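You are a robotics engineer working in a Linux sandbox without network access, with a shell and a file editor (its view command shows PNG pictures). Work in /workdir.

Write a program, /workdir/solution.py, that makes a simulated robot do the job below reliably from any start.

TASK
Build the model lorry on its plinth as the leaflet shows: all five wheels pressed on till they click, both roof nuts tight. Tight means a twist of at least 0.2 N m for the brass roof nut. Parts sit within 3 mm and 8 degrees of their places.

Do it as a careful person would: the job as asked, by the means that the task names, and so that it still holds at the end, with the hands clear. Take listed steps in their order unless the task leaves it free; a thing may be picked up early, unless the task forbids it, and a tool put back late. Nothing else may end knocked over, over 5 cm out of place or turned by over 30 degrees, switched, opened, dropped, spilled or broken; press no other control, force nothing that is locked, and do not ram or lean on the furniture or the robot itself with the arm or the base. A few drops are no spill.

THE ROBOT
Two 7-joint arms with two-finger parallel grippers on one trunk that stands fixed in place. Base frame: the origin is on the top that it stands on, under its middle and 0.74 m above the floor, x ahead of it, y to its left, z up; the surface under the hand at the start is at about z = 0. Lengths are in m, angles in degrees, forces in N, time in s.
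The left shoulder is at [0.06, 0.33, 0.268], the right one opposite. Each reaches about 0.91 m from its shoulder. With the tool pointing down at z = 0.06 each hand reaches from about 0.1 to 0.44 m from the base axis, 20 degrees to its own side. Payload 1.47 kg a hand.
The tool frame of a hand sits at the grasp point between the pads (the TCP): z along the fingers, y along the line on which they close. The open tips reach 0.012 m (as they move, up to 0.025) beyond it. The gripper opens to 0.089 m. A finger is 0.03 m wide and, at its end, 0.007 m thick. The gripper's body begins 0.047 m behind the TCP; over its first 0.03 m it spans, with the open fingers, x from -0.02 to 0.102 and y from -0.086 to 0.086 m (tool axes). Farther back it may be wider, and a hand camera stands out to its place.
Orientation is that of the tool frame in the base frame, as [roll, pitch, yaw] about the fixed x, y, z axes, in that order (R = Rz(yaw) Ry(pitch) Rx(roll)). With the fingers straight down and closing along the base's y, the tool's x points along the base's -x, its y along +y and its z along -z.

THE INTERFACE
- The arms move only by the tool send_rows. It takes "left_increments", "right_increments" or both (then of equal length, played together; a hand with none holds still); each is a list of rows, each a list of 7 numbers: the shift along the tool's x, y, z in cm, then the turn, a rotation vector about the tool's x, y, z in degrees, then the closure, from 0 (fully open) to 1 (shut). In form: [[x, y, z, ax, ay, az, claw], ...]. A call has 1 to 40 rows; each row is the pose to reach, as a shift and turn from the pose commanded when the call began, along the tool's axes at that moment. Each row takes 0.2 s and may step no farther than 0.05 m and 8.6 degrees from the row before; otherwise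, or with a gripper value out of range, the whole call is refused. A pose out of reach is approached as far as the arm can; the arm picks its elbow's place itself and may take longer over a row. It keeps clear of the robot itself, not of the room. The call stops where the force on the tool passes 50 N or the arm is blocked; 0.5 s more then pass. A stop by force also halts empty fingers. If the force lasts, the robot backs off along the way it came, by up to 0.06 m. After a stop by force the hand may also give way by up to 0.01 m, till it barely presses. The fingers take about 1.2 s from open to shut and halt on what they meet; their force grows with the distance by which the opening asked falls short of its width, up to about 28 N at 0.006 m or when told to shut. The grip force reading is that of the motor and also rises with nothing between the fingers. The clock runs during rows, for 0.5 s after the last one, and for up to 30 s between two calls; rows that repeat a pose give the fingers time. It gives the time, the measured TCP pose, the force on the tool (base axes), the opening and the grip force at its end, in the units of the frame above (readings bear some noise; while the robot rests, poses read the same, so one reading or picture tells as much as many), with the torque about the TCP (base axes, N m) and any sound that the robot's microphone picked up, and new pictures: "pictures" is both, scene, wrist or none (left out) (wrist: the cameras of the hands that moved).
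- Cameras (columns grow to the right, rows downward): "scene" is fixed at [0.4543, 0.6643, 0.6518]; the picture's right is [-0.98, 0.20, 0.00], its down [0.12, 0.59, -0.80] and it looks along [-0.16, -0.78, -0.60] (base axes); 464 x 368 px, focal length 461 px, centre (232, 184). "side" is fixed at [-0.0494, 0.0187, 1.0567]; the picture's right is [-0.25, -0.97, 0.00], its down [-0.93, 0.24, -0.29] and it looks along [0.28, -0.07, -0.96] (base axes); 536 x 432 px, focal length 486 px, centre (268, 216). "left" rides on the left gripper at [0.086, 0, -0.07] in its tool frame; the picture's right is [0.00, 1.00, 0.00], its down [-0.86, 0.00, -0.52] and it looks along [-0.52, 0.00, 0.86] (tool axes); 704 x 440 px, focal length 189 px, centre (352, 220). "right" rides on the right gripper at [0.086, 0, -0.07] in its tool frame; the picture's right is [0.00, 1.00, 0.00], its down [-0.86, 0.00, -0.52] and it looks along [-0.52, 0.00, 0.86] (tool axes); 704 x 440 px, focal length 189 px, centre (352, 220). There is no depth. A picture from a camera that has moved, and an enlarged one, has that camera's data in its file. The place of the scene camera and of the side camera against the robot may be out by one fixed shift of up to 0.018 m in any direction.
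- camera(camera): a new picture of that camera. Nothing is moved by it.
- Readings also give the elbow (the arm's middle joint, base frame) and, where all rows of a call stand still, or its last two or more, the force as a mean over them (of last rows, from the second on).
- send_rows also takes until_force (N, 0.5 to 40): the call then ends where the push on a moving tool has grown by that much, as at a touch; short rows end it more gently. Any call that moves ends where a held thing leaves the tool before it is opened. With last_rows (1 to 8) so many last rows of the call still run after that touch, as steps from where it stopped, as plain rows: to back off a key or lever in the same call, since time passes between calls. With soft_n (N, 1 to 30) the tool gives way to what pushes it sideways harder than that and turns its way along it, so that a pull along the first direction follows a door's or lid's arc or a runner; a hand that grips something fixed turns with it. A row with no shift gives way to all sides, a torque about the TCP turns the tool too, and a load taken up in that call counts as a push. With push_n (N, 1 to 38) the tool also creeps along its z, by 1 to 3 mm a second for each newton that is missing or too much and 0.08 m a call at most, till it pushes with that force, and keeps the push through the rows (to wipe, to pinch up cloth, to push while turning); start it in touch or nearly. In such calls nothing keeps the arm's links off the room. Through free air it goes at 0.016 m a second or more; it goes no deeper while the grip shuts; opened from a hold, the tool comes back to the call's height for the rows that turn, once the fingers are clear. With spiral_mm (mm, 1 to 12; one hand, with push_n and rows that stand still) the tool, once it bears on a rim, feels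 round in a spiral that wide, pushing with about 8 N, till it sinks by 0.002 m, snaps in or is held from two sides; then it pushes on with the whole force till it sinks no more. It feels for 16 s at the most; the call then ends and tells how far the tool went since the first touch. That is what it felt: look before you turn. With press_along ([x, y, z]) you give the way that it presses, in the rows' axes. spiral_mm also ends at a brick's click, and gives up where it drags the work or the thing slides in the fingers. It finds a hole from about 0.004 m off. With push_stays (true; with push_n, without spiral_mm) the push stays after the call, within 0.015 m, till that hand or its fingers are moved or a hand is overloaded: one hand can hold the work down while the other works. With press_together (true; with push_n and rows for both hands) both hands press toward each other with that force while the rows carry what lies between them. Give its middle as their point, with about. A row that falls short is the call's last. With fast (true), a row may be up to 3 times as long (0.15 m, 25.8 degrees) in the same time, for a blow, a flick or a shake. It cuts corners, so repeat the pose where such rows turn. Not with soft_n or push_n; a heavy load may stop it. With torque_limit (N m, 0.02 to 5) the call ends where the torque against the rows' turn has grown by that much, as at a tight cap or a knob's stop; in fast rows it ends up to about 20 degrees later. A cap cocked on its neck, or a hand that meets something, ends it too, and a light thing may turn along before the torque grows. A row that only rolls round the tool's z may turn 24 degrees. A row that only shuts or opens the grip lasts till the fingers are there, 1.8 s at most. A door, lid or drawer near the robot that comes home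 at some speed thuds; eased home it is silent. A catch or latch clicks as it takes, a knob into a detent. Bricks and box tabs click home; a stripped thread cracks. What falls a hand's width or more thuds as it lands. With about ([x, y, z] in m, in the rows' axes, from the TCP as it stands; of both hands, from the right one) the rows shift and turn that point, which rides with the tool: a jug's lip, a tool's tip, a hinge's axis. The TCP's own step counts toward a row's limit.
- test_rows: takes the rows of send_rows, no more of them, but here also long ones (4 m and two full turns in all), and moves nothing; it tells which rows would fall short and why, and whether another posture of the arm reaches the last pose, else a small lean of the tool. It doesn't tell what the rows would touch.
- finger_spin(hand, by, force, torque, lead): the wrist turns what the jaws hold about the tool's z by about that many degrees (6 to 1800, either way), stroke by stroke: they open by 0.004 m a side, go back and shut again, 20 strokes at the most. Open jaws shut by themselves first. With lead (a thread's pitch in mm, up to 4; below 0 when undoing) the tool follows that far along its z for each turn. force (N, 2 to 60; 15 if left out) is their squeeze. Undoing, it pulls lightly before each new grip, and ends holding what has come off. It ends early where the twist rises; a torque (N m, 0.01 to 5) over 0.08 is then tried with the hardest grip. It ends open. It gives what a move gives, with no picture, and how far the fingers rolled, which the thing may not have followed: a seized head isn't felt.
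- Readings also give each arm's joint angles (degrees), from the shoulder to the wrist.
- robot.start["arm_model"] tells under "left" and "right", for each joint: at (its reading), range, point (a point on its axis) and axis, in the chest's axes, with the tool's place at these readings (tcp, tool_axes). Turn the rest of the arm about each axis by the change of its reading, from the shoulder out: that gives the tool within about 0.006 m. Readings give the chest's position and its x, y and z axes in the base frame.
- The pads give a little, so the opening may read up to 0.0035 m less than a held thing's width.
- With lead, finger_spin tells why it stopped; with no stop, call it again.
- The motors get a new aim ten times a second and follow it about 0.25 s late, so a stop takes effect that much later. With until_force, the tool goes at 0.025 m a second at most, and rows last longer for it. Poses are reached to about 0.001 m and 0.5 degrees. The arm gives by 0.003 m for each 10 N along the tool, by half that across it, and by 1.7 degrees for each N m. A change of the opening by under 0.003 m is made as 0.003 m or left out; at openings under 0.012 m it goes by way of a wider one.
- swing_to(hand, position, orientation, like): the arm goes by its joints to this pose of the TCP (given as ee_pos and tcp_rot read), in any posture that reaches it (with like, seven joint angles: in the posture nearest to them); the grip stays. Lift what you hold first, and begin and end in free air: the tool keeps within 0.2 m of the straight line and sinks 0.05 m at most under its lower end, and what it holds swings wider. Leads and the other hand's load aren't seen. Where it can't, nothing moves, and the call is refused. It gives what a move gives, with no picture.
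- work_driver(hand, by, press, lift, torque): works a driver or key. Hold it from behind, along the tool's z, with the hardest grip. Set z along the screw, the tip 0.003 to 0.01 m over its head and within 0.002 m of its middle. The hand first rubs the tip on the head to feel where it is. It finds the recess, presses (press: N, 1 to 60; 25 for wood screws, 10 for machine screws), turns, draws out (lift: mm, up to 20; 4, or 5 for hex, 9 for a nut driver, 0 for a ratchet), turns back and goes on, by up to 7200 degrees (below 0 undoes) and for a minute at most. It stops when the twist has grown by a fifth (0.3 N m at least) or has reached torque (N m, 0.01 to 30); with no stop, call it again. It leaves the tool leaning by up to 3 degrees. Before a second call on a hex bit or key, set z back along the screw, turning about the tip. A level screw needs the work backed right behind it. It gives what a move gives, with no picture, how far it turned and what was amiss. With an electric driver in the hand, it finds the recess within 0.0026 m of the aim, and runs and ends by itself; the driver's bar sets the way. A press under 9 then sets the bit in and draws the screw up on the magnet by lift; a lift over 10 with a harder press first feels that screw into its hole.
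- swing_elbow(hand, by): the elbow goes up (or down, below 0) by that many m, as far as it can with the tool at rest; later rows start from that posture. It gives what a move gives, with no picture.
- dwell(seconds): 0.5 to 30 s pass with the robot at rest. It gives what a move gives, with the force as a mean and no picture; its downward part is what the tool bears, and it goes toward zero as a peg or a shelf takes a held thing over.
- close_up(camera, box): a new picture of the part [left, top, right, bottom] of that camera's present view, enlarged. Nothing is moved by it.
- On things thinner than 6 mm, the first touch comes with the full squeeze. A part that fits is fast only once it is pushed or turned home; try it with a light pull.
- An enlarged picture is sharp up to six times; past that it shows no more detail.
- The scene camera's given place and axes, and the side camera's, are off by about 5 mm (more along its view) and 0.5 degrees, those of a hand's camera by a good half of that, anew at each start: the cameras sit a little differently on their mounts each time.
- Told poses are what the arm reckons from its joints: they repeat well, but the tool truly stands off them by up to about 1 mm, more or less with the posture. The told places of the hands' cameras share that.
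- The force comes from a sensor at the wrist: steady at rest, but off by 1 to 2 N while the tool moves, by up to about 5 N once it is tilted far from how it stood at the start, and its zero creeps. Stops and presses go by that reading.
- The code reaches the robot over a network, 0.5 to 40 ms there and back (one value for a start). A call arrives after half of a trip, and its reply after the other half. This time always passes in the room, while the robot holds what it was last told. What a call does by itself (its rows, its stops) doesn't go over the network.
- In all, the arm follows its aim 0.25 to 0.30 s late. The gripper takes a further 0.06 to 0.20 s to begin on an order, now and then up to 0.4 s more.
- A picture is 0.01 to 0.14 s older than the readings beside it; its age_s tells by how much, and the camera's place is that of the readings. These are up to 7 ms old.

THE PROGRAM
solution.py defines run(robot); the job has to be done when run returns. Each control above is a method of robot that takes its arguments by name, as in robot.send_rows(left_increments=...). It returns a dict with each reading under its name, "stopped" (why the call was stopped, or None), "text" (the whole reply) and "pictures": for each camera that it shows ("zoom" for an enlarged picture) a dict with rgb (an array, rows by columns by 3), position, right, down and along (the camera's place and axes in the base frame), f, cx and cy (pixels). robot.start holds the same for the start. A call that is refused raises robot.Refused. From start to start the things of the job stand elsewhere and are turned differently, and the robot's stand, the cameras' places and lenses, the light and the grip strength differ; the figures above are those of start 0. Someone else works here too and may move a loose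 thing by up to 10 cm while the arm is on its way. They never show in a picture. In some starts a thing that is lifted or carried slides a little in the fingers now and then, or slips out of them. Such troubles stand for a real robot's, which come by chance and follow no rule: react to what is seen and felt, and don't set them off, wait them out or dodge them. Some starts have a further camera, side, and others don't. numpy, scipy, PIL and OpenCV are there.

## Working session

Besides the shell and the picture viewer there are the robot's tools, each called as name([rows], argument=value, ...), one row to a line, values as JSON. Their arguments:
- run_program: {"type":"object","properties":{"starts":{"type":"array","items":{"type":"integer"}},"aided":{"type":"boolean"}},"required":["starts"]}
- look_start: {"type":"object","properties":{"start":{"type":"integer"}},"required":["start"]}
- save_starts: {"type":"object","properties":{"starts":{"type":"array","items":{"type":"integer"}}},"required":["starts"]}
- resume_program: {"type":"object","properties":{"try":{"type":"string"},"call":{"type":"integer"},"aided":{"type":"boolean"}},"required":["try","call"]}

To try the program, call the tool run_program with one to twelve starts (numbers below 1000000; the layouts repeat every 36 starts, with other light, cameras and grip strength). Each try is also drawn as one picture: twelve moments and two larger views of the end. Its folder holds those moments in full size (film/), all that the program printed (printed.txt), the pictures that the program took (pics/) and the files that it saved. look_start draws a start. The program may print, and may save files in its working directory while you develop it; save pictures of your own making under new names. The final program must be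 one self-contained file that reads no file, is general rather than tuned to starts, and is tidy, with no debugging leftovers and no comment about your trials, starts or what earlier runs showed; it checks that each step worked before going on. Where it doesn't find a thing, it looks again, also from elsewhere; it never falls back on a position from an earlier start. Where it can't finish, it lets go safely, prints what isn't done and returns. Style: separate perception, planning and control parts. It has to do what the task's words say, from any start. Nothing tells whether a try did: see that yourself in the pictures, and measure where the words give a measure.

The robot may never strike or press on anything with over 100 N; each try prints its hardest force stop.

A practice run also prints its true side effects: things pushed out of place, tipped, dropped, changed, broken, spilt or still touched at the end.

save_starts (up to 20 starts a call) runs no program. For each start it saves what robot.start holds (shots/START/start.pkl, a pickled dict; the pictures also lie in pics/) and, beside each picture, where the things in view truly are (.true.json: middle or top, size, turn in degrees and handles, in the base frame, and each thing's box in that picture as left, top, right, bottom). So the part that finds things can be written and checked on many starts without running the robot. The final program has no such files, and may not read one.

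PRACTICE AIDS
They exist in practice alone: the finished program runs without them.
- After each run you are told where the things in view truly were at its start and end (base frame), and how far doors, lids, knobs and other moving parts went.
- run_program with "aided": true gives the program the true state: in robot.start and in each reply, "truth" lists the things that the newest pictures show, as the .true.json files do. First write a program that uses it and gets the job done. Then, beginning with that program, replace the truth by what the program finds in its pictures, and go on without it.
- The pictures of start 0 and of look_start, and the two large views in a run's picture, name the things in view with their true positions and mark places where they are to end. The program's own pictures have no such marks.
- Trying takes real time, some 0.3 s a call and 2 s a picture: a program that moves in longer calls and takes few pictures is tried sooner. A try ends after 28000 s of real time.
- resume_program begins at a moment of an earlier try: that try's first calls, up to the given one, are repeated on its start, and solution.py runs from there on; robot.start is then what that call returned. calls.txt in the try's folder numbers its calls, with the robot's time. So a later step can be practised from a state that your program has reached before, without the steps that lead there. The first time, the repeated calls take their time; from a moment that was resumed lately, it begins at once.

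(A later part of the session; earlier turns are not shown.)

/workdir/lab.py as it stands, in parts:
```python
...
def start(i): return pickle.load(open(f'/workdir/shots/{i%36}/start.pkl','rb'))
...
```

```bash
cd /workdir && cmp solution.py solution_clean_045.py && sed -n 2749,2935p solution_clean_045.py && cat > solution.py <<'EOF'
from PIL import Image
def run(robot):
    print(robot.start["text"])
    for cam in ("scene", "left"):
        robot.camera(camera=cam)
EOF
```

```text
class Fitter:
    """Takes parts up and sets them down."""

    # A pull (N) that is more than any part weighs, and less than it takes to tip the lorry.
    CAUGHT = 2.4

    # Where a part that sticks is tried next, across its way in (mm).
    PECKS = ((0, 0), (0, 0), (0, -1.1), (0, 1.1), (1.1, 0), (-1.1, 0),
             (1.5, -1.5), (-1.5, 1.5), (-1.5, -1.5), (1.5, 1.5))

    def __init__(self, bench, planner, pilot, scout):
        self.bench = bench
        self.planner = planner
        self.pilot = pilot
        self.scout = scout

    def bring(self, move):
        if isinstance(move, Drag):
            return self.drag(move)
        if move.part.kind in BASES:
            return self.shift(move)
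        self.take(move)
        if not move.place.rough:
            move.part.haunts.append((move.place.pose(move.place.short * MM), self.bench.bearer(move.place)))
        self.set_down(move.stand.arm, move.place)

    def take(self, move, lift=20 * MM):
        part, grasp, stand, arm = move.part, move.grasp, move.stand, move.stand.arm
        planned = part.pose
        self.pilot.travel(stand)
        self.scout.glance(arm)
        arm.grip(opened(grasp.width, TAKING_PLAY))
        self.pilot.go(arm, stand.hover)
        self.scout.inspect(arm, part, SEATED if any(self.bench.occupant(slot) is part for slot in SLOTS) else ASKEW)
        tilted = np.linalg.norm(planned[2, :3] - part.pose[2, :3]) > 3 * DEG
        tool = (part.pose if tilted else slid(planned, part.pose)) @ inverse(planned) @ stand.tool
        part.mark()
        self.pilot.go(arm, raised(tool, arm.aim[2, 3]))
        unloaded = arm.force[2]
        self.pilot.go(arm, tool, until_force=TOUCH)
        if not arm.closes_on(grasp.width):
            arm.grip(opened(grasp.width, TAKING_PLAY))
            part.misses += 1
            part.lose()
            raise Setback(f"the fingers missed the {part.kind.name}")
        arm.grasp, part.misses = grasp, 0
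        part.put(part.kind.nearest(inverse(grasp.tool), inverse(arm.tool) @ part.pose), arm.palm)
        arm.move(shifted(arm.aim, lift * Z), stride=7 * MM)
        if part.kind not in BASES and unloaded - arm.force[2] > self.CAUGHT:
            arm.move(tool, stride=3 * MM)
            part.put(*part.haunts[0])
            arm.grip(opened(grasp.width, TAKING_PLAY))
            self.bench.hook(part)
            raise Setback(f"the {part.kind.name} is caught on something")

    def carrying(self, arm, place, out, aside=(0, 0)):
        """The tool pose that holds the part so far out of a place, and a little aside (mm)."""
        offset = np.dot(aside, [X, np.abs(np.cross(place.way, X))]) * MM
        if place.bearer:
            offset = self.bench.bearer(place).pose[:3, :3] @ offset
        return shifted(self.bench.goal(place, arm.held, out * MM), offset) @ inverse(arm.held.mounting)

    def sight(self, arm, place):
        """See the held part and what is to bear it in one picture."""
        part, bearer = arm.held, self.bench.bearer(place)
        spot = self.bench.where(place)[:3, 3]
        around = frame(bearer) if place in SLOTS else cuboid(spot, (0.07, 0.07, 0.005))
        view = arm.look_at(np.vstack([frame(part, 4 * MM), around]))
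        seen = self.bench.measure_held(view, part)
        if bearer and self.bench.shows(view, bearer.root):
            self.scout.check(view, bearer.root, LOOSE)
            if bearer.bearer:
                self.bench.measure_fitted(view, bearer)
        if place.bearer and not seen:
            raise Setback(f"the {part.kind.name} is not as it was in the hand")

    def set_down(self, arm, place):
        stand = self.planner.putting(arm, place)
        if stand is None:
            raise Setback(f"no way to set the {arm.held.kind.name} down")
        self.pilot.travel(stand)
        self.scout.glance(arm)
        self.sight(arm, place)
        outside = self.carrying(arm, place, place.entry + 7)
        self.pilot.go(arm, raised(outside, stand.hover[2, 3]), stride=20 * MM)
        if not place.bearer:
            arm.move(self.carrying(arm, place, place.short or -6), until_force=TOUCH)
            return self.release(arm, place)
        self.pilot.go(arm, outside, until_force=TOUCH)
        attempt = self.thread if place.threaded else self.lower if place.way[2] else self.slide_on
        for aside in self.PECKS:
            self.sight(arm, place)
            if attempt(arm, place, aside):
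                return self.release(arm, place)
        self.pilot.go(arm, self.carrying(arm, place, place.entry + 7))
        raise Misfit(f"the {arm.held.kind.name} does not go in")

    def _out(self, arm, place):
        out = self.bench.misfit(place, arm.held)[0] / MM
        return out

    def lower(self, arm, place, aside):
        """Let a part down till it touches. Unless it is home then, lift it off again."""
        self.pilot.go(arm, self.carrying(arm, place, min(self._out(arm, place), place.entry + 3), aside))
        arm.move(self.carrying(arm, place, -2.5, aside), stride=2 * MM, until_force=TOUCH)
        if self._out(arm, place) < place.short + 4.5:
            return True
        arm.move(shifted(arm.aim, 3.5 * MM * Z))
        return False

    def slide_on(self, arm, place, aside):
        """Slide a wheel onto its axle, bit by bit. The plinth gives way too easily to be felt, so each bit is seen."""
        self.pilot.go(arm, self.carrying(arm, place, place.entry + 3, aside))
        for out, offset, leeway in ((place.entry - 5, aside, 1.7), (place.short, (0, 0), 2.5)):
            arm.move(self.carrying(arm, place, out, offset), stride=2.5 * MM, until_force=TOUCH)
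            self.sight(arm, place)
            if self._out(arm, place) > out + leeway:
                arm.move(self.carrying(arm, place, place.entry + 4, offset))
                return False
        return True

    def thread(self, arm, place, aside):
        """Start a nut on its stud with a light push, and try it with a light pull."""
        self.pilot.go(arm, self.carrying(arm, place, place.entry + 3, aside))
        unloaded = arm.force[2]
        arm.move(self.carrying(arm, place, 3, aside), stride=1.5 * MM, until_force=TOUCH)
        arm.move(shifted(arm.aim, -1.8 * MM * Z))
        arm.roll(arm.stand.sweep, 15 * DEG)
        for _ in range(5):
            arm.move(shifted(arm.aim, 0.9 * MM * Z))
            if arm.force[2] - unloaded < -2:
                return True
        arm.move(shifted(arm.aim, 3 * MM * Z))
        arm.roll(-arm.stand.sweep)
        return False

    def release(self, arm, place):
        """Let go, lift the hand away and see how the part has come to rest."""
        part, bearer = arm.held, self.bench.bearer(place)
        if place.way[2] and not place.threaded:
            home = self.bench.goal(place, part, place.short * MM)
            part.pose = shifted(part.pose, (home[2, 3] - part.pose[2, 3]) * Z)
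        part.hand_to(bearer)
        arm.grip(opened(arm.grasp.width, LEAVING_PLAY))
        if place.rough:
            part.lose()
            back = arm.aim @ pose(-0.06 * Z)
            return arm.reaches(back) and self.pilot.go(arm, back, stride=8 * MM)
        self.pilot.go(arm, shifted(arm.aim, 0.045 * Z), stride=12 * MM)
        self.scout.inspect(arm, part, ASKEW if place.short else SEATED)

    def let_go(self, arm):
        """Lower what a hand holds onto whatever is under it, and leave it there."""
        arm.move(pose(arm.aim[:3, 3] * [1, 1, 0], arm.aim[:3, :3]), until_force=TOUCH)
        arm.held.lose()
        arm.grip(opened(arm.grasp.width, TAKING_PLAY))

    def drag(self, move):
        part, stand, arm = move.part, move.stand, move.stand.arm
        self.pilot.travel(stand)
        self.scout.glance(arm)
        arm.grip(0)
        self.pilot.go(arm, stand.hover)
        lowest = shifted(stand.tool, -(part.corners[:, 2].max() + 5 * MM) * Z)
        part.mark()
        part.lose()
        if arm.move(stand.tool, until_force=TOUCH) or arm.move(lowest, stride=2 * MM, until_force=TOUCH):
            pressing = shifted(arm.aim, -1.5 * MM * Z)
            arm.move(pressing)
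            arm.move(shifted(pressing, move.way), stride=4 * MM, until_force=8)

    def shift(self, move):
        """Carry the chassis or a rack to another site, barely off the table."""
        arm, lift = move.stand.arm, 7 * MM
        self.take(move, lift)
        there = self.carrying(arm, move.place, lift / MM)
        if arm.reaches(there):
            arm.move(there, stride=8 * MM, until_force=8)
        arm.move(shifted(arm.aim, -(lift + MM) * Z), stride=2 * MM, until_force=TOUCH)
        self.release(arm, move.place)


def rolled(first, second):
    """How far a hand that points down has been rolled on from one pose to another, up to nearly a turn."""
    return (heading(inverse(first) @ second) + 10 * DEG) % (2 * np.pi) - 10 * DEG
```

resume_program(try="045_start400", call=162)

```text
start 400: the program ran to its end; ended at 239 s after 2 calls; force stops 1, the hardest at 73 N; side effects: lorry wheel3 is still touched; picture: runs/046_start400/film.png
truly, at the start (base frame, m): lorry chassis middle [0.186, -0.085, 0.067], turned 116.0 degrees; small clockwork unit middle [0.371, 0.103, 0.019], turned 109.0 degrees; teal bonnet middle [0.563, 0.149, 0.016], turned 33.0 degrees; brass radiator middle [0.492, -0.015, 0.021], turned -27.0 degrees; red cab seat middle [0.339, 0.019, 0.02], turned -39.0 degrees; cream cab roof middle [0.426, -0.15, 0.005], turned 34.0 degrees; wooden load bed middle [0.223, -0.294, 0.025], turned -81.0 degrees; teal sideboard middle [0.361, -0.264, 0.024], turned -119.0 degrees; teal sideboard middle [0.392, -0.281, 0.024], turned -119.0 degrees; cream tailboard middle [0.424, -0.299, 0.024], turned -119.0 degrees; lorry wheel middle [0.327, 0.276, 0.026], turned -115.0 degrees; lorry wheel middle [0.295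, 0.207, 0.026], turned -115.0 degrees; lorry wheel middle [0.368, 0.257, 0.026], turned -115.0 degrees; lorry wheel middle [0.337, 0.188, 0.026], turned -115.0 degrees; steering wheel middle [0.408, 0.019, 0.005], turned -19.0 degrees; brass roof nut middle [0.332, -0.116, 0.007], turned 107.0 degrees
truly, at the end (base frame, m): lorry chassis middle [0.194, -0.093, 0.067], turned 100.0 degrees; small clockwork unit middle [0.371, 0.103, 0.019], turned 109.0 degrees; teal bonnet middle [0.563, 0.149, 0.016], turned 33.0 degrees; brass radiator middle [0.492, -0.015, 0.021], turned -27.0 degrees; red cab seat middle [0.339, 0.019, 0.02], turned -39.0 degrees; cream cab roof middle [0.426, -0.15, 0.005], turned 34.0 degrees; wooden load bed middle [0.223, -0.294, 0.025], turned -81.0 degrees; teal sideboard middle [0.361, -0.264, 0.024], turned -119.0 degrees; teal sideboard middle [0.392, -0.281, 0.024], turned -119.0 degrees; cream tailboard middle [0.424, -0.299, 0.024], turned -119.0 degrees; lorry wheel middle [0.249, -0.167, 0.045], turned 100.0 degrees; lorry wheel middle [0.295, 0.207, 0.026], turned -115.0 degrees; lorry wheel middle [0.368, 0.257, 0.026], turned -115.0 degrees; lorry wheel middle [0.246, -0.035, 0.2], turned 101.0 degrees; steering wheel middle [0.408, 0.019, 0.005], turned -19.0 degrees; brass roof nut middle [0.332, -0.116, 0.007], turned 107.0 degrees
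clock: 238.8
left_ee_pos: [0.2388, -0.0366, 0.2098]
left_tcp_rot: [178.2, 0.5, -168.3]
left_wrist_force: [-0.4, 0.2, -0.9]
left_ft_torque: [-0.02, -0.04, 0.0]
left_grip_width: 0.0432
left_gripper_force: 27.2
left_joint angles: [62.3, -9.3, 2.0, 129.8, -0.6, 61.1, -103.6]
left_elbow: [0.06, 0.3249, 0.5662]
right_ee_pos: [0.4301, -0.3294, 0.8135]
right_tcp_rot: [111.7, -20.2, 82.1]
right_wrist_force: [0.9, -0.9, 0.8]
right_ft_torque: [0.05, 0.17, 0.13]
right_grip_width: 0.0697
right_gripper_force: 0.0
right_joint angles: [0.9, -29.9, -0.2, 79.9, -0.8, 60.3, -67.8]
right_elbow: [-0.04, -0.3319, 0.5481]
left joints allow a turn about the tool's z of: [70.0, -280.0]
chest position: [0.0, -0.0001, 0.268]
chest axes: [[1.0, 0.0, 0.0], [0.0, 1.0, 0.0], [0.0, 0.0, 1.0]]
stops so far: 1, the hardest at 73 N
```

```bash
cd /workdir && cp solution.py exp/probe_text.py && cp solution_clean_045.py solution.py && ls -d runs/046* && ls runs/046*/pics | tail
```

```text
runs/046_start400
192_scene.json
192_scene.png
193_left.json
193_left.png
```

View /workdir/runs/046_start400/film.png

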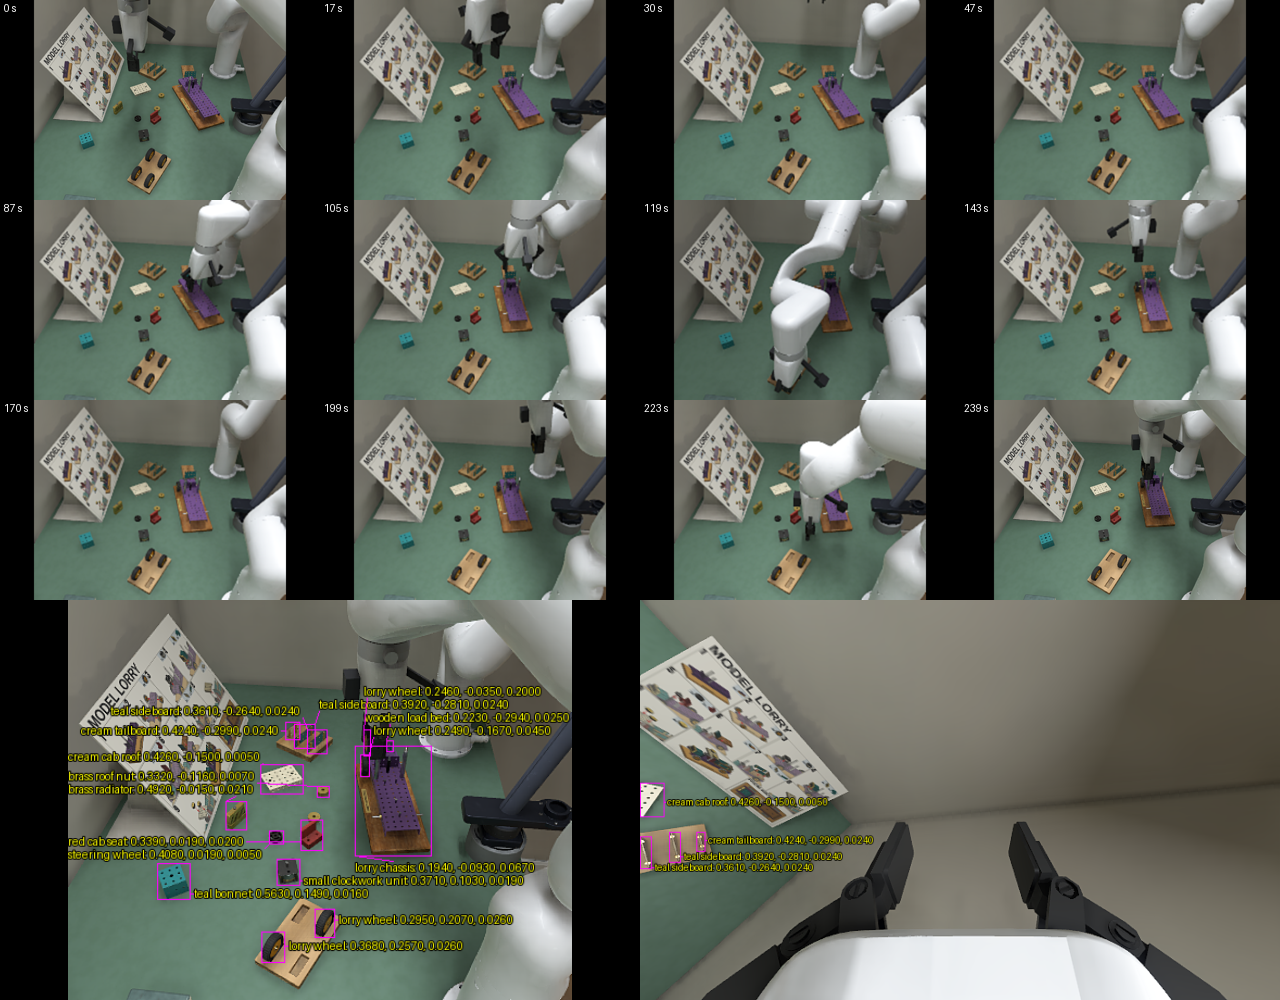

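```bash
cd /workdir && cp exp/probe_text.py solution.py
```

```text
(no output)
```

resume_program(try="045_start400", call=161)

```text
start 400: the program ran to its end; ended at 237 s after 2 calls; force stops 1, the hardest at 73 N; side effects: lorry wheel3 is still touched; picture: runs/047_start400/film.png
truly, at the start (base frame, m): lorry chassis middle [0.186, -0.085, 0.067], turned 116.0 degrees; small clockwork unit middle [0.371, 0.103, 0.019], turned 109.0 degrees; teal bonnet middle [0.563, 0.149, 0.016], turned 33.0 degrees; brass radiator middle [0.492, -0.015, 0.021], turned -27.0 degrees; red cab seat middle [0.339, 0.019, 0.02], turned -39.0 degrees; cream cab roof middle [0.426, -0.15, 0.005], turned 34.0 degrees; wooden load bed middle [0.223, -0.294, 0.025], turned -81.0 degrees; teal sideboard middle [0.361, -0.264, 0.024], turned -119.0 degrees; teal sideboard middle [0.392, -0.281, 0.024], turned -119.0 degrees; cream tailboard middle [0.424, -0.299, 0.024], turned -119.0 degrees; lorry wheel middle [0.327, 0.276, 0.026], turned -115.0 degrees; lorry wheel middle [0.295, 0.207, 0.026], turned -115.0 degrees; lorry wheel middle [0.368, 0.257, 0.026], turned -115.0 degrees; lorry wheel middle [0.337, 0.188, 0.026], turned -115.0 degrees; steering wheel middle [0.408, 0.019, 0.005], turned -19.0 degrees; brass roof nut middle [0.332, -0.116, 0.007], turned 107.0 degrees
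truly, at the end (base frame, m): lorry chassis middle [0.192, -0.093, 0.068], turned 100.0 degrees; small clockwork unit middle [0.371, 0.103, 0.019], turned 109.0 degrees; teal bonnet middle [0.563, 0.149, 0.016], turned 33.0 degrees; brass radiator middle [0.492, -0.015, 0.021], turned -27.0 degrees; red cab seat middle [0.339, 0.019, 0.02], turned -39.0 degrees; cream cab roof middle [0.426, -0.15, 0.005], turned 34.0 degrees; wooden load bed middle [0.223, -0.294, 0.025], turned -81.0 degrees; teal sideboard middle [0.361, -0.264, 0.024], turned -119.0 degrees; teal sideboard middle [0.392, -0.281, 0.024], turned -119.0 degrees; cream tailboard middle [0.424, -0.299, 0.024], turned -119.0 degrees; lorry wheel middle [0.248, -0.167, 0.047], turned 101.0 degrees; lorry wheel middle [0.295, 0.207, 0.026], turned -115.0 degrees; lorry wheel middle [0.368, 0.257, 0.026], turned -115.0 degrees; lorry wheel middle [0.182, -0.136, 0.146], turned 101.0 degrees; steering wheel middle [0.408, 0.019, 0.005], turned -19.0 degrees; brass roof nut middle [0.332, -0.116, 0.007], turned 107.0 degrees
clock: 236.5
left_ee_pos: [0.1754, -0.1378, 0.1555]
left_tcp_rot: [178.2, 0.3, -168.3]
left_wrist_force: [1.1, 0.2, -0.8]
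left_ft_torque: [0.01, -0.25, -0.03]
left_grip_width: 0.0432
left_gripper_force: 27.3
left_joint angles: [69.4, 8.3, 7.1, 119.0, -1.7, 54.5, -90.8]
left_elbow: [0.087, 0.2399, 0.5502]
right_ee_pos: [0.4302, -0.3297, 0.8135]
right_tcp_rot: [111.7, -20.2, 82.1]
right_wrist_force: [0.9, -0.9, 0.8]
right_ft_torque: [0.05, 0.17, 0.14]
right_grip_width: 0.0697
right_gripper_force: 0.0
right_joint angles: [0.9, -29.8, -0.2, 79.8, -0.8, 60.3, -67.8]
right_elbow: [-0.04, -0.3319, 0.5481]
left joints allow a turn about the tool's z of: [80.0, -10.0]
chest position: [0.0, -0.0003, 0.268]
chest axes: [[1.0, -0.0002, 0.0], [0.0002, 1.0, 0.0001], [0.0, -0.0001, 1.0]]
stops so far: 1, the hardest at 73 N
stopped in row 9 (left hand): the force on the tool passed its limit at 73 N (the readings are from after the stop); the commanded pose is now the measured one
```

```bash
cd /workdir && cp solution_clean_045.py solution.py
```

```text
(no output)
```

```bash
cd /workdir && cmp solution.py solution_clean_045.py; grep -n -E "hover|gate|TRAVEL_LEVEL" solution.py; n=$(grep -n "^class Stand" solution.py | cut -d: -f1); sed -n "$((n-12)),+215p" solution.py
```

```text
1616:TRAVEL_LEVEL = 0.21
1740:    """An arm's way to a tool pose: from a gate at travel level to a hover, and straight down from there.
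1742:    above is the posture at the gate; sweep is how far the hand can roll on, once it is there.
1746:    hover: np.ndarray
1747:    gate: np.ndarray
1819:        """The poses from a hover up to a gate that lies so far back from the nearest of the robot's feet."""
1824:        hover = raised(tool, min(tool[2, 3] + lift, TRAVEL_LEVEL))
1825:        gate = shifted(raised(tool, TRAVEL_LEVEL), retreat * unit(away))
1826:        return hover, (hover + gate) / 2, gate
1853:        """Whether the arm has found no way to a gate, or down from it, in much the same posture."""
2571:        level, retreat = TRAVEL_LEVEL, np.zeros(3)
2573:            level, retreat = arm.stand.hover[2, 3], (arm.stand.gate - arm.stand.tool)[:3, 3] * [1, 1, 0]
2574:        gate = raised(shifted(arm.aim, retreat), TRAVEL_LEVEL)
2576:            if arm.tool[2, 3] < TRAVEL_LEVEL - 0.01:
2577:                arm.move(raised(arm.aim, level), gate)
2614:        """Bring an arm to the gate of a stand, with the other one out of the way."""
2622:        if stand.tool[2, 3] < TRAVEL_LEVEL and not arm.reaches(stand.hover, stand.tool):
2781:        self.pilot.go(arm, stand.hover)
2833:        self.pilot.go(arm, raised(outside, stand.hover[2, 3]), stride=20 * MM)
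2911:        self.pilot.go(arm, stand.hover)
2950:        """Bring a hand to its stand at the lorry, steered by a look from the hover."""
2957:        self.pilot.go(arm, stand.hover)
        return np.inf
    low, high = corners.min(1).T[..., None] - 4 * MM, corners.max(1).T[..., None] + 4 * MM
    x, y, z = np.ascontiguousarray(points.T)
    near = ((z > low[2]) & (x > low[0]) & (x < high[0]) & (y > low[1]) & (y < high[1])).any(0)
    local, below = carry(back, points[near]), carry(back, tool[:3, 3] - 100 * Z)
    for skin, cost in ((3 * MM, 0.0), (1.3 * MM, 0.18)):
        if not len(local) or not len(local := local[hand.hides(local, below, -skin)]):
            return cost + 0.1 * (lowest < 2.4 * MM)
    return np.inf


@dataclass(eq=False)
class Stand:
    """An arm's way to a tool pose: from a gate at travel level to a hover, and straight down from there.

    above is the posture at the gate; sweep is how far the hand can roll on, once it is there.
    """
    arm: "Arm"
    tool: np.ndarray
    hover: np.ndarray
    gate: np.ndarray
    above: np.ndarray
    cost: float
    sweep: float = 0.0


def cheapest(options):
    return min(filter(None, options), key=lambda option: option.cost, default=None)


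def with_sweeps(stands):
    """Of one arm's stands all round an upright axis, those from which the hand can roll on for long."""
    kept = []
    for stand in stands:
        alike = [other.above[6] for other in stands if np.abs(other.above - stand.above)[:6].max() < 3 * DEG]
        for ahead in sorted(np.subtract(alike, stand.above[6])):
            if 0 < ahead - stand.sweep < 20 * DEG:
                stand.sweep = ahead
        if stand.sweep > 130 * DEG:
            stand.cost += 0.5 * max(290 * DEG - stand.sweep, 0)
            kept.append(stand)
    return kept


class Reach:
    """Finds postures that keep an arm clear of the room and of the rest of the robot."""

    JOINT_ROOM = 4 * DEG
    CLEARANCE = 4 * MM
    RETREATS = (0.0, 0.06, 0.12)

    def __init__(self, bench, arms):
        self.bench = bench
        self.arms = arms
        self.shunned = []
        self.barred = []
        self.slack = 0.0

    def other(self, arm):
        return next(each for each in self.arms if each is not arm)

    def modes(self):
        """Each arm with each way of turning its wrist, and what it costs to take to that."""
        return sorted(((0.15 * rank + 0.6 * abs(wrist), arm, wrist) for rank, arm in enumerate(self.arms)
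                       for wrist in Chain.STYLES), key=lambda mode: mode[0])

    def clearance(self, arm, postures, other_posture=Chain.PARKED, slack=0.0):
        """How far the arm keeps, in each posture, from the room and from the rest of the robot.

        The slack is added to that, but only a little of it between the arm's links and the room.
        """
        other = self.other(arm).chain
        centres, radii, inboard = arm.chain.balls(postures)
        other_centres, other_radii, _ = other.balls(other_posture[None])
        body = np.vstack([POLE_BALLS, other.column, np.c_[other_centres[0], other_radii]])
        gaps = self.bench.room.clearance(centres) - radii
        gaps[:, :-len(HAND_BALLS)] -= max(slack - 5 * MM, 0)
        for balls, first in ((body, 0), (arm.chain.column, inboard)):
            apart = np.linalg.norm(centres[:, first:, None] - balls[:, :3], axis=-1) - balls[:, 3]
            gaps[:, first:] = np.minimum(gaps[:, first:], apart.min(-1) - radii[first:])
        return gaps.min(1) + slack

    def _strain(self, arm, paths, style):
        """For each path of tool poses, the posture at its end and how near to its limits the arm comes on it."""
        postures, room = arm.chain.solve(np.reshape(paths, (-1, 4, 4)), style)
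        clearance = self.clearance(arm, postures, slack=self.slack).reshape(len(paths), -1).min(1)
        postures, room = postures.reshape(len(paths), -1, 7), room.reshape(len(paths), -1).min(1)
        sound = (room > self.JOINT_ROOM) & (clearance > self.CLEARANCE) & (np.ptp(postures[..., 6], axis=1) < 2)
        strain = 0.7 * (1 - np.clip(room / (20 * DEG), 0, 1)) + 1 - np.minimum((clearance - self.slack) / 0.04, 1)
        return postures[:, -1], np.where(sound, strain, np.inf)

    def _approach(self, tool, retreat):
        """The poses from a hover up to a gate that lies so far back from the nearest of the robot's feet."""
        away = min(((tool[:3, 3] - foot) * [1, 1, 0] for foot in FEET), key=np.linalg.norm)
        lift = HOVER
        if retreat and tool[2, 3] < 0.05:
            lift = min(self.bench.surface(tool[:3, 3], within=0.08)[:, 2].max(initial=0) + 8 * MM, HOVER)
        hover = raised(tool, min(tool[2, 3] + lift, TRAVEL_LEVEL))
        gate = shifted(raised(tool, TRAVEL_LEVEL), retreat * unit(away))
        return hover, (hover + gate) / 2, gate

    def _passes(self, midway):
        return crowding(shifted(midway, -0.04 * Z), 0.06, self.bench.surface(midway[:3, 3])) < np.inf

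    def stands(self, arm, wrist, tools):
        """For each of some tool poses the arm's best stand, or None."""
        found = [None] * len(tools)
        in_range = [index for index, tool in enumerate(tools) if np.linalg.norm(tool[:3, 3] - arm.chain.foot) < 0.92]
        for rank, style in enumerate(Chain.STYLES[wrist]):
            wanted = [index for index in in_range if not found[index] or found[index].cost > 0.7]
            low = dict(zip(wanted, self._strain(arm, [tools[index] for index in wanted], style)[1])) if wanted else {}
            for retreat in self.RETREATS:
                paths = {index: self._approach(tools[index], retreat) for index in low if low[index] < np.inf}
                if not paths:
                    break
                for index, above, strain in zip(paths, *self._strain(arm, list(paths.values()), style)):
                    sound = strain < np.inf and Chain.wrist(above) == wrist and not self._is_barred(arm, above)
                    if sound and (not retreat or self._passes(paths[index][1])):
                        cost = max(strain, low.pop(index)) + 0.2 * bool(rank) + 2 * retreat
                        stand = Stand(arm, tools[index], *paths[index][::2], above, cost)
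                        found[index] = cheapest([found[index], stand])
        for stand in filter(None, found):
            stand.cost += self._misgiving(stand) + 0.02 * abs(stand.above[6] - arm.posture[6])
        return found

    def _is_barred(self, arm, above):
        """Whether the arm has found no way to a gate, or down from it, in much the same posture."""
        return any(bad.arm is arm and np.abs(bad.above - above).max() < 15 * DEG for bad in self.barred)

    def _misgiving(self, stand):
        """What speaks against a stand because others, with the arm or the hand held alike, have led nowhere."""
        def arm_alike(bad, joints):
            return bad.arm is stand.arm and np.abs(bad.above - stand.above)[:joints].max() < 25 * DEG

        def hand_alike(bad):
            return np.abs((bad.tool * stand.tool).sum(0)[1:3]).min() > 0.9 and gap(bad.tool, stand.tool)[0] < 0.03

        return (sum(0.7 * arm_alike(bad, 7) + 0.4 * hand_alike(bad) for bad in self.shunned)
                + sum(0.6 * arm_alike(bad, 6) for bad in self.barred))

    def best_stand(self, tools, opening, points, turning=False, modes=None):
        """The best stand of either arm at any of some tool poses, with the hand coming down among some points."""
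        fitting = [(tool, cost) for tool in tools if (cost := crowding(tool, opening, points)) < np.inf]
        best = None
        for surcharge, arm, wrist in modes or self.modes():
            if not best or surcharge < best.cost:
                stands = self.stands(arm, wrist, [tool for tool, _ in fitting])
                for stand, (_, cost) in zip(stands, fitting):
                    if stand:
                        stand.cost += cost + surcharge
                stands = list(filter(None, stands))
                best = cheapest([best, *(with_sweeps(stands) if turning else stands)])
        return best

    def lookouts(self, spot):
        """Stands from which a hand's camera has a spot of the table and its surroundings in view."""
        for arm in self._watchers(spot):
            x, y, _ = spot - arm.chain.foot
            bearing = np.arctan2(y, x)
            above = arm.chain.foot + np.clip(np.hypot(x, y), 0.24, 0.55) * turn(Z, bearing) @ X
            yaws = bearing + (-1 if arm.posture[6] > 0 else 1) * np.array([90, 0, -90]) * DEG
            yield from self._aloft(arm, [pose(above, hand_down(yaw)) for yaw in yaws])

    def vantages(self, spots, outward):
        """Stands with a hand's camera right above one of some spots, looking back against a direction."""
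        yaws = np.arctan2(outward[1], outward[0]) + np.array([0, 70, -70]) * DEG
        for spot, arm in itertools.product(spots, self._watchers(spots[0])):
            yield from self._aloft(arm, [pose(spot, hand_down(yaw)) @ pose(-CAMERA[:3, 3]) for yaw in yaws])

    def _watchers(self, spot):
        def unfitness(arm):
            return 0.3 * bool(arm.held) + abs(np.linalg.norm(spot - arm.chain.foot) - 0.35)

        return sorted(self.arms, key=unfitness)

    def _aloft(self, arm, tools):
        return filter(None, self.stands(arm, arm.wrist, [raised(tool, LOOKOUT_LEVEL) for tool in tools]))


class Router:
    """Finds ways through free air from an arm's present posture to a goal."""

    # What a route has to keep from all round it and from the table: as a rule, and where there is no other way.
    MARGINS = ((0.02, 0.17), (0.011, 0.17), (0.005, 0.15))

    def __init__(self, reach, arm, goal):
        self.reach, self.arm, self.chain = reach, arm, arm.chain
        self.ends = np.array([arm.posture, goal])
        self.at_ends = self._figures(self.ends)

    def routes(self):
        """Lists of postures to swing to in turn: the short and usual ones first, the tight ones last."""
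        for margins, ways in itertools.product(self.MARGINS, (self._usual, self._detours)):
            chains = [np.array([self.ends[0], *vias, self.ends[1]]) for vias in ways(margins)]
            for chain in sorted(chains, key=lambda chain: (np.abs(np.diff(chain, axis=0)).max(1) + 0.3).sum())[:300]:
                if self._passable(chain, margins):
                    yield [leg for first, last in zip(chain, chain[1:]) for leg in self._legs(first, last)]

    def _usual(self, _margins):
        """Ways by lifting the hand, or by drawing it in, at either end."""
        def ways_out(posture):
            tool, tucked = self.chain.forward(posture[None])[0][0], self.chain.tucked(posture)
            style = posture / DEG, Chain.STYLES[Chain.wrist(posture)][0][1]
            lifted, room = self.chain.solve([raised(tool, LOOKOUT_LEVEL)], style)
            ways = [[], [tucked], [np.r_[tucked[:6], 0]]]
            return ways + ([[lifted[0]], [lifted[0], tucked]] if room[0] > 0 else [])

        return [out + back[::-1] for out, back in itertools.product(*map(ways_out, self.ends))]

    def _detours(self, margins):
        """Ways by one or two postures drawn at random, with a load kept about as upright as it is at the ends."""
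        random, anchors = np.random.default_rng(0), [*self.ends, *map(self.chain.tucked, self.ends)]
        vias = random.dirichlet([0.4] * 4, 3000) @ anchors + random.normal(0, 22 * DEG, (3000, 7))
        vias = np.clip(vias, self.chain.limits[0] + 6 * DEG, self.chain.limits[1] - 6 * DEG)
        if self.arm.held:
            rising = self.chain.forward(np.vstack([self.ends, vias]))[0][:, 2, 2]
```

```bash
cd /workdir && grep -n -E "^HOVER|^TOUCH|^LOOKOUT_LEVEL" solution.py; n=$(grep -n "^def crowding" solution.py | cut -d: -f1); sed -n "$n,+16p" solution.py; grep -n -A16 "def surface" solution.py; grep -n -A75 "^class Berth" solution.py; grep -n -A16 "def putting" solution.py; sed -n 2948,2992p solution.py; grep -n -B1 -A12 "^CHASSIS" solution.py | head -60
```

```text
1617:LOOKOUT_LEVEL = 0.34
1618:HOVER = 0.055
2397:TOUCH = 4.0
def crowding(tool, opening, points):
    """The cost of bringing the hand straight down among some points: none with room to spare, infinite with none."""
    hand, back = draw_hand(round(opening, 4), with_camera=True), inverse(tool)
    corners = carry(tool, hand.corners).reshape(-1, 8, 3)
    lowest = corners[..., 2].min()
    if lowest < 1.3 * MM:
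        return np.inf
    low, high = corners.min(1).T[..., None] - 4 * MM, corners.max(1).T[..., None] + 4 * MM
    x, y, z = np.ascontiguousarray(points.T)
    near = ((z > low[2]) & (x > low[0]) & (x < high[0]) & (y > low[1]) & (y < high[1])).any(0)
    local, below = carry(back, points[near]), carry(back, tool[:3, 3] - 100 * Z)
    for skin, cost in ((3 * MM, 0.0), (1.3 * MM, 0.18)):
        if not len(local) or not len(local := local[hand.hides(local, below, -skin)]):
            return cost + 0.1 * (lowest < 2.4 * MM)
    return np.inf


222:    def surface(self):
223-        """Points spread over the solids' surfaces."""
224-        def steps(low, high):
225-            return np.linspace(low, high, int((high - low) / (3.5 * MM)) + 2)
226-
227-        points = []
228-        for low, high in self.boxes:
229-            lattice = np.array(list(itertools.product(*map(steps, low, high))))
230-            points.append(lattice[((lattice == low) | (lattice == high)).any(1)])
231-        for centre, radius, span, axis in self.rods:
232-            u, v, along = np.roll(np.eye(3), -axis - 1, 0)
233-            angle = np.linspace(0, 2 * np.pi, 8 + int(radius / (0.7 * MM)), endpoint=False)[:, None]
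234-            rim = np.cos(angle) * u + np.sin(angle) * v
235-            rings = [(radius, level) for level in steps(*span)] + list(itertools.product(steps(0, radius)[:-1], span))
236-            points += [centre * (1 - along) + size * rim + level * along for size, level in rings]
237-        return np.vstack(points)
238-
--
1423:    def surface(self, near, without=(), within=0.16):
1424-        """Points all over the things round a point."""
1425-        points = np.vstack([np.zeros((0, 3))] + [carry(where, shape.surface) for shape, where in self.drawn(without)
1426-                                                 if np.linalg.norm(where[:3, 3] - near) < within + 2 * shape.radius])
1427-        return points[np.linalg.norm(points - near, axis=1) < within]
1428-
1429-    def _stage(self, view, thing):
1430-        """Tell a view what may hide a thing and its load from it."""
1431-        view.blockers = [(*view.hand, -1.5 * MM)] + [
1432-            (shape, where, 0.5 * MM) for shape, where in self.drawn(thing.family)
1433-            if np.linalg.norm(where[:3, 3] - thing.pose[:3, 3]) < 0.06 + shape.radius + thing.kind.shape.radius]
1434-
1435-    def _accept(self, view, thing, fit, needed):
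1436-        """Take over a fitted pose if edges, silhouette and colour all bear it out."""
1437-        missing, likeness = view.missing(thing.whole, fit.pose), view.likeness(thing.kind, fit.pose)
1438-        mirrored = 0.3 if thing.kind is CHASSIS and fit.support > 0.4 else 0.02
1439-        discoloured = likeness < 0.15 and fit.support < 0.7 and not thing.load
1997:class Berth:
1998-    """A part as it lies, or as it is to be set down in a place, and the ways in which a hand can attend to it there."""
1999-
2000-    def __init__(self, reach, part, place=None):
2001-        self.reach, self.part, self.place = reach, part, place
2002-        self.threaded = bool(place and place.threaded)
2003-        where = reach.bench.where(place, 0 if self.threaded else place.short * MM) if place else part.pose
2004-        self.poses = where @ part.kind.twins
2005-        self.others = reach.bench.surface(carry(where, part.kind.shape.middle), part.family)
2006-        if place and not place.way[2]:
2007-            outside = reach.bench.where(place, (place.entry + 7) * MM)
2008-            self.others = np.vstack([self.others, self.others + where[:3, 3] - outside[:3, 3]])
2009-        moved = inverse(part.pose) if part.load else None
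2010-        self.all = skyline(np.vstack([self.others, carry(where, part.kind.shape.surface)] + [
2011-            carry(where @ moved @ thing.pose, thing.kind.shape.surface) for thing in part.family[1:]]))
2012-        self.others = skyline(self.others)
2013-        self.uprightness = part.kind.uprightness(where)
2014-        self.out_of_reach = set()
2015-        self._crowding, self._stands = {}, {}
2016-
2017-    def awkwardness(self, grasps):
2018-        """For each grasp and each twin, the cost of how far the hand leans and of how low its camera looks from."""
2019-        tools = np.array([grasp.tool for grasp in grasps])
2020-        rising = np.einsum("tj,njk->ntk", self.poses[:, 2, :3], tools[:, :3, :3])
2021-        lean, camera = np.arccos(np.clip(-rising[..., 2], -1, 1)), rising @ CAMERA[:3, 3]
2022-        lowest = (rising @ HAND_CORNERS.T).min(-1) + tools[:, :, 3] @ self.poses[:, 2].T
2023-        allowed = (lean < 62 * DEG) & (lowest > 0) & ((camera > -0.015) | bool(self.place and self.place.rough))
2024-        if self.threaded:
2025-            allowed &= (lean < 2 * DEG) & (np.abs(tools[:, :2, 3]).max(1, keepdims=True) < 0.1 * MM)
2026-        if self.place and not self.place.way[2]:
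2027-            allowed &= np.abs(tools[:, 2:3, 1]) < 0.5
2028-        return np.where(allowed, 0.15 * (lean / (15 * DEG)) ** 1.3 + 15 * np.maximum(0.066 - camera, 0), np.inf)
2029-
2030-    def tools(self, grasp):
2031-        """The tool poses at which the hand has room for a grasp, each with its cost, the least awkward first."""
2032-        costs = self.awkwardness([grasp])[0]
2033-        wide = opened(grasp.width, LEAVING_PLAY if self.place else TAKING_PLAY)
2034-        for twin in np.argsort(costs)[:np.count_nonzero(costs < costs.min() + 0.5)]:
2035-            tool = self.poses[twin] @ grasp.tool
2036-            if (grasp, twin) not in self._crowding:
2037-                cost = crowding(tool, wide, self.all)
2038-                if cost < np.inf:
2039-                    cost = max(cost, crowding(tool, grasp.width, self.others))
2040-                self._crowding[grasp, twin] = cost
2041-            if self._crowding[grasp, twin] < np.inf:
2042-                yield tool, costs[twin] + self._crowding[grasp, twin]
2043-
2044-    def stands(self, arm, wrist, grasps):
2045-        """The best stand for each of those grasps that have one."""
2046-        known = self._stands.setdefault((arm, wrist), {})
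2047-        asked = [(grasp, tool, cost) for grasp in grasps if grasp not in known for tool, cost in self.tools(grasp)]
2048-        found = {grasp: [] for grasp in grasps if grasp not in known}
2049-        for (grasp, _, cost), stand in zip(asked, self.reach.stands(arm, wrist, [tool for _, tool, _ in asked])):
2050-            if stand:
2051-                stand.cost += cost
2052-                found[grasp].append(stand)
2053-        known.update({grasp: cheapest(with_sweeps(all_round) if self.threaded else all_round)
2054-                      for grasp, all_round in found.items()})
2055-        return {grasp: known[grasp] for grasp in grasps if known[grasp]}
2056-
2057-
2058-def shortlist(*berths, bearable=np.isfinite):
2059-    """The grasps that have room at all of some berths, with their costs: the best first, a few of a family."""
2060-    kind, listed = berths[0].part.kind, Counter()
2061-    bounds = [grasp.flaw for grasp in kind.grasps] + sum(berth.awkwardness(kind.grasps).min(1) for berth in berths)
2062-    queue = sorted((bounds[index], index, False) for index in np.flatnonzero(bounds < np.inf))
2063-    while queue and bearable(queue[0][0]):
2064-        cost, index, checked = heapq.heappop(queue)
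2065-        grasp = kind.grasps[index]
2066-        if listed[grasp.family] == 2 or grasp.family in berths[0].out_of_reach:
2067-            continue
2068-        if checked:
2069-            listed[grasp.family] += 1
2070-            yield cost, grasp
2071-        elif all(any(berth.tools(grasp)) for berth in berths) and holds_cleanly(kind, grasp):
2072-            cost = grasp.flaw + sum(next(berth.tools(grasp))[1] for berth in berths)
2202:    def putting(self, arm, place):
2203-        """The stand at which an arm can set down in a place what it holds."""
2204-        return Berth(self.reach, arm.held, place).stands(arm, arm.wrist, [arm.grasp]).get(arm.grasp)
2205-
2206-    def stowing(self, arm):
2207-        """Places where an arm can be rid of what it holds: a slot, a steady rest, or at worst just as it is held."""
2208-        part = arm.held
2209-        for stops in (self.slots(part), self.stops(part, [*part.kind.rests, part.kind.resting(part.pose[:3, :3])])):
2210-            yield from itertools.islice((stop for stop in stops if self.putting(arm, stop)), 1)
2211-
2212-    def squeezing(self, step):
2213-        """A stand a little outside that with one fingertip on a wheel's hub and the other behind the deck's pins."""
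2214-        side, chassis = step.way[1], self.bench.chassis
2215-        tilt = turn(X, -side * 21 * DEG)
2216-        hub = np.array([step.spot[0], side * 49, AXLE_LEVEL - 7]) * MM
2217-        middle = hub + tilt @ [0, -side * 0.0285, tip_reach(0.056)] + SQUEEZE_LEEWAY * step.way
2218-        tools = [chassis.pose @ pose(middle, tilt @ hand_down(yaw)) for yaw in (0, np.pi)]

    def _come_down(self, stand, part, opening):
        """Bring a hand to its stand at the lorry, steered by a look from the hover."""
        if stand is None:
            raise DeadEnd(f"no way to get at the {part.kind.name}")
        arm, chassis, planned = stand.arm, self.bench.chassis, self.bench.chassis.pose
        self.pilot.travel(stand)
        self.scout.glance(arm)
        arm.grip(opening)
        self.pilot.go(arm, stand.hover)
        self.scout.check(arm.look_at(frame(part, 30 * MM)), chassis, LOOSE)
        tool = slid(stand.tool, chassis.pose @ inverse(planned) @ stand.tool)
        self.pilot.go(arm, raised(tool, arm.aim[2, 3]))
        self.pilot.go(arm, tool, until_force=TOUCH)
        return arm

    def squeeze(self, step, wheel):
        """Click a wheel home between the fingers, one on its hub and one behind the deck's pins.

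        A fingertip that is a little too high stops on the end of the axle, so other heights are tried as well.
        """
        arm = self._come_down(self.planner.squeezing(step), wheel, FULL_OPENING)
        middle = shifted(arm.aim, -SQUEEZE_LEEWAY * self.bench.chassis.pose[:3, :3] @ step.way)
        clicks = arm.clicks
        for rise in (0, -1.7 * MM, 1.5 * MM):
            self.pilot.go(arm, shifted(middle, rise * Z))
            arm.grip(0)
            arm.stay(3)
            out = 0 if arm.clicks > clicks else max(arm.opening - SQUEEZED_WIDTH, MM)
            arm.grip(0.07)
            if arm.clicks > clicks:
                break
        wheel.put(step.pose(out), self.bench.chassis)
        self.pilot.go(arm, shifted(arm.aim, 0.05 * Z), stride=12 * MM)
        self.scout.inspect(arm, wheel, ASKEW if out else SEATED)

    def press(self, step, wheel):
        """Click the steering wheel home with the shut fingertips."""
        arm = self._come_down(self.planner.pressing(step), wheel, 0)
        clicks, above = arm.clicks, arm.aim
        for force in (15, 22, 30):
            if arm.clicks == clicks:
                arm.move(shifted(above, -24 * MM * Z), stride=MM, until_force=force)
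        self.pilot.go(arm, shifted(above, 0.03 * Z))

687-
688:CHASSIS = Kind("chassis", draw_chassis(), "purple yellow", 1, (Pinch(Y, (-60, 60), (-31.75, 31.75), (-17, 0)),))
689-WHEEL_RACK = Kind("wheel rack", draw_rack(66, 40, 12), "yellow", 2, (Pinch(Y, (-60, 60), (-40, 40), (0, 12)),))
690-BOARD_RACK = Kind("board rack", draw_rack(46, 49.7, 16), "yellow")
691-WHEEL = Kind("wheel", draw_wheel(), "dark", 24, reversible=True, up=(0, 1, 0), pinches=(
692-    Pinch(X, (-21.65, 21.65), (0, 0), (-6, 6)), Pinch(Z, (-13, 13), (-13, 13), (-6.5, 6.5), 0.9)))
693-CLOCKWORK = Kind("clockwork unit", draw_clockwork(), "dark", 2, (
694-    Pinch(Y, (-16, 16), (-16.9, 16.9), (0, 24)), Pinch(X, (-16.9, 16.9), (-16, 16), (0, 24), 0.2),
695-    *(Pinch(X, (-2.5, 2.5), (0, 0), (24, 35), 0.8, yaw * DEG) for yaw in (-45, 45))))
696-RADIATOR = Kind("radiator", draw_radiator(), "yellow pale", 2, (
697-    Pinch(Y, (-4.6, 4.6), (-22, 22), (0, 37)), Pinch(X, (-5.45, 5.45), (-21, 21), (0, 37), 0.2)))
698-BONNET = Kind("bonnet", draw_bonnet(), "teal", 2, (
699-    Pinch(Y, (-19.5, 19.5), (-20, 20), (0, 31)), Pinch(X, (-19.5, 19.5), (-20, 20), (29.5, 31), 0.3)))
700-STEERING_WHEEL = Kind("steering wheel", draw_steering_wheel(), "dark", 24, reversible=True, pinches=(
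```

```bash
cd /workdir && wc -l lab.py && sed -n 1,70p lab.py; ls -t exp | head -30; grep -l better_site exp/*.py; grep -n -A10 "^def skyline" solution.py; grep -n -A8 "^def tip_reach" solution.py; grep -n -A14 "^class Grasp" solution.py; sed -n 3068,3112p solution.py
```

```text
31 lab.py
"""offline helpers on top of the built solution"""
import sys,glob,json,pickle,time,re,os,importlib
sys.path.insert(0,'/workdir')
import numpy as np, cv2
from solution import *
from off import tile, truth
np.set_printoptions(precision=4,suppress=True,linewidth=170)
def load(f,opening=FULL_OPENING):
    j=json.load(open(f[:-3]+'json')); im=cv2.imread(f)[...,::-1].copy()
    cam=pose(j['position'],straighten(np.transpose([j['right'],j['down'],j['along']])))
    v=View(im,cam,j['f'],(j['cx']-.5,j['cy']-.5),(draw_hand(opening),cam@inverse(CAMERA))); v.name=f.split('/')[-1][:-4]; return v
def files(run,pat='*'):
    return sorted([f for f in glob.glob(f'/workdir/runs/{run}/pics/{pat}.png') if not re.search('scene|side',f.split('/')[-1])],key=lambda f:int(f.split('/')[-1].split('_')[0]))
def bgr(v): return v.rgb[...,::-1].copy()
def overlay(im,v,shape,T,col=(0,255,255)):
    for p in v.edges(shape,T)[1]: im[int(round(p[1])),int(round(p[0]))]=col
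    return im
def start(i): return pickle.load(open(f'/workdir/shots/{i%36}/start.pkl','rb'))
def records(run):
    fh=open(glob.glob(f'/workdir/runs/{run}/**/views.pkl',recursive=True)[0],'rb'); L=[]
    while fh.peek(1):
        x=pickle.load(fh); L+=x if isinstance(x,list) else [x]
    return L
def views(run,want=lambda d:True):
    """generator; the pictures are matched by their sums"""
    cache=f'/tmp/sums_{run}.pkl'
    if not os.path.exists(cache): pickle.dump({int(cv2.imread(f)[::7,::7].sum()):f for f in files(run)},open(cache,'wb'))
    ims=pickle.load(open(cache,'rb'))
    for d in records(run):
        if d['sum'] not in ims or not want(d): continue
        f=ims[d['sum']]; v=View(cv2.imread(f)[...,::-1].copy(),d['tool']@d['mount'],d['f'],d['centre'],(draw_hand(d['opening']),d['tool'])); v.name=f.split('/')[-1][:-4]; v.d=d; yield v
probe_text.py
ends045.py
x5.py
x4.py
x3.py
x2.py
x1.py
dev.py
w4.py
w3.py
w2.py
w313.py
t3.py
idf.py
nutway.py
nutdim.py
t2.py
t.py
rum.py
flat2.py
feas.py
flat.py
k1.py
remap.py
vroom.py
seen.py
post.py
rests.py
sights.py
slides.py
1715:def skyline(points, cell=1.5 * MM):
1716-    """The highest of the points over each spot."""
1717-    points = points[np.argsort(-points[:, 2])]
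1718-    return points[np.unique(np.floor(points[:, :2] / cell) @ [1e4, 1], return_index=True)[1]]
1719-
1720-
1721-def crowding(tool, opening, points):
1722-    """The cost of bringing the hand straight down among some points: none with room to spare, infinite with none."""
1723-    hand, back = draw_hand(round(opening, 4), with_camera=True), inverse(tool)
1724-    corners = carry(tool, hand.corners).reshape(-1, 8, 3)
1725-    lowest = corners[..., 2].min()
486:def tip_reach(opening):
487-    """How far the fingertips stand beyond the TCP: they swing on links."""
488-    return np.sqrt(0.055**2 - (opening / 2 - 0.0089) ** 2) - 0.030
489-
490-
491-@lru_cache(maxsize=None)
492-def draw_hand(opening, with_camera=False):
493-    half, tip = opening / 2 / MM, tip_reach(opening) / MM
494-    shape = Shape()
526:class Grasp:
527-    """The tool's pose in a part's frame, the width that the fingers close on, and how poor a hold that gives.
528-
529-    Grasps of one family come from the same direction.
530-    """
531-    tool: np.ndarray
532-    width: float
533-    flaw: float = 0.0
534-    family: tuple = ()
535-
536-
537-@dataclass(eq=False)
538-class Pinch:
539-    """A box in a part (mm) on whose faces the fingers can close along an axis, and what speaks against doing so.
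540-
            except Setback as setback:
                print(f"At the {step.kind.name}: {setback}.")
                if isinstance(setback, DeadEnd):
                    self.think_again(step)
                elif isinstance(setback, Misfit):
                    self.tries_in_hand = max(self.tries_in_hand, 2)
                elif isinstance(setback, Barred) and self.arms[0].stand:
                    self.reach.barred.append(self.arms[0].stand)
                    self.site = None
                elif not isinstance(setback, Upset) and self.arms[0].stand:
                    self.reach.shunned.append(self.arms[0].stand)
                if self.reach.slack > self.MOST_SLACK:
                    break
        return False

    def think_again(self, step):
        """Ask for less room, and doubt both the site of the chassis and the poses of parts that have strayed."""
        self.reach.slack += self.MORE_SLACK
        self.site = None
        for part in self.bench.standing:
            if part.stray and part.kind is step.kind:
                part.mark()
                part.lose()

    def advance(self, step, clicks):
        """Do the next thing that a step needs, from whatever state. Tells whether the step is done."""
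        self.scout.search({step.kind, step.bearer, *BASES} if self.reach.slack else ())
        self.bench.level()
        if self.bench.bearer(step) not in self.bench.placed:
            raise DeadEnd(f"the {step.bearer.name} is not to be found")
        self.bench.claim(step)
        if arm := next((arm for arm in self.arms if arm.held), None):
            self.get_rid(arm, step)
        elif move := self.mend_site():
            self.perform(move)
        elif part := self.bench.occupant(step):
            return self.make_fast(step, part, clicks)
        else:
            self.perform(self.fetching(step))
        return False

    def perform(self, move):
        self.tries_in_hand = 0
        self.fitter.bring(move)
        self.towed |= move.part.kind is WHEEL_RACK
```

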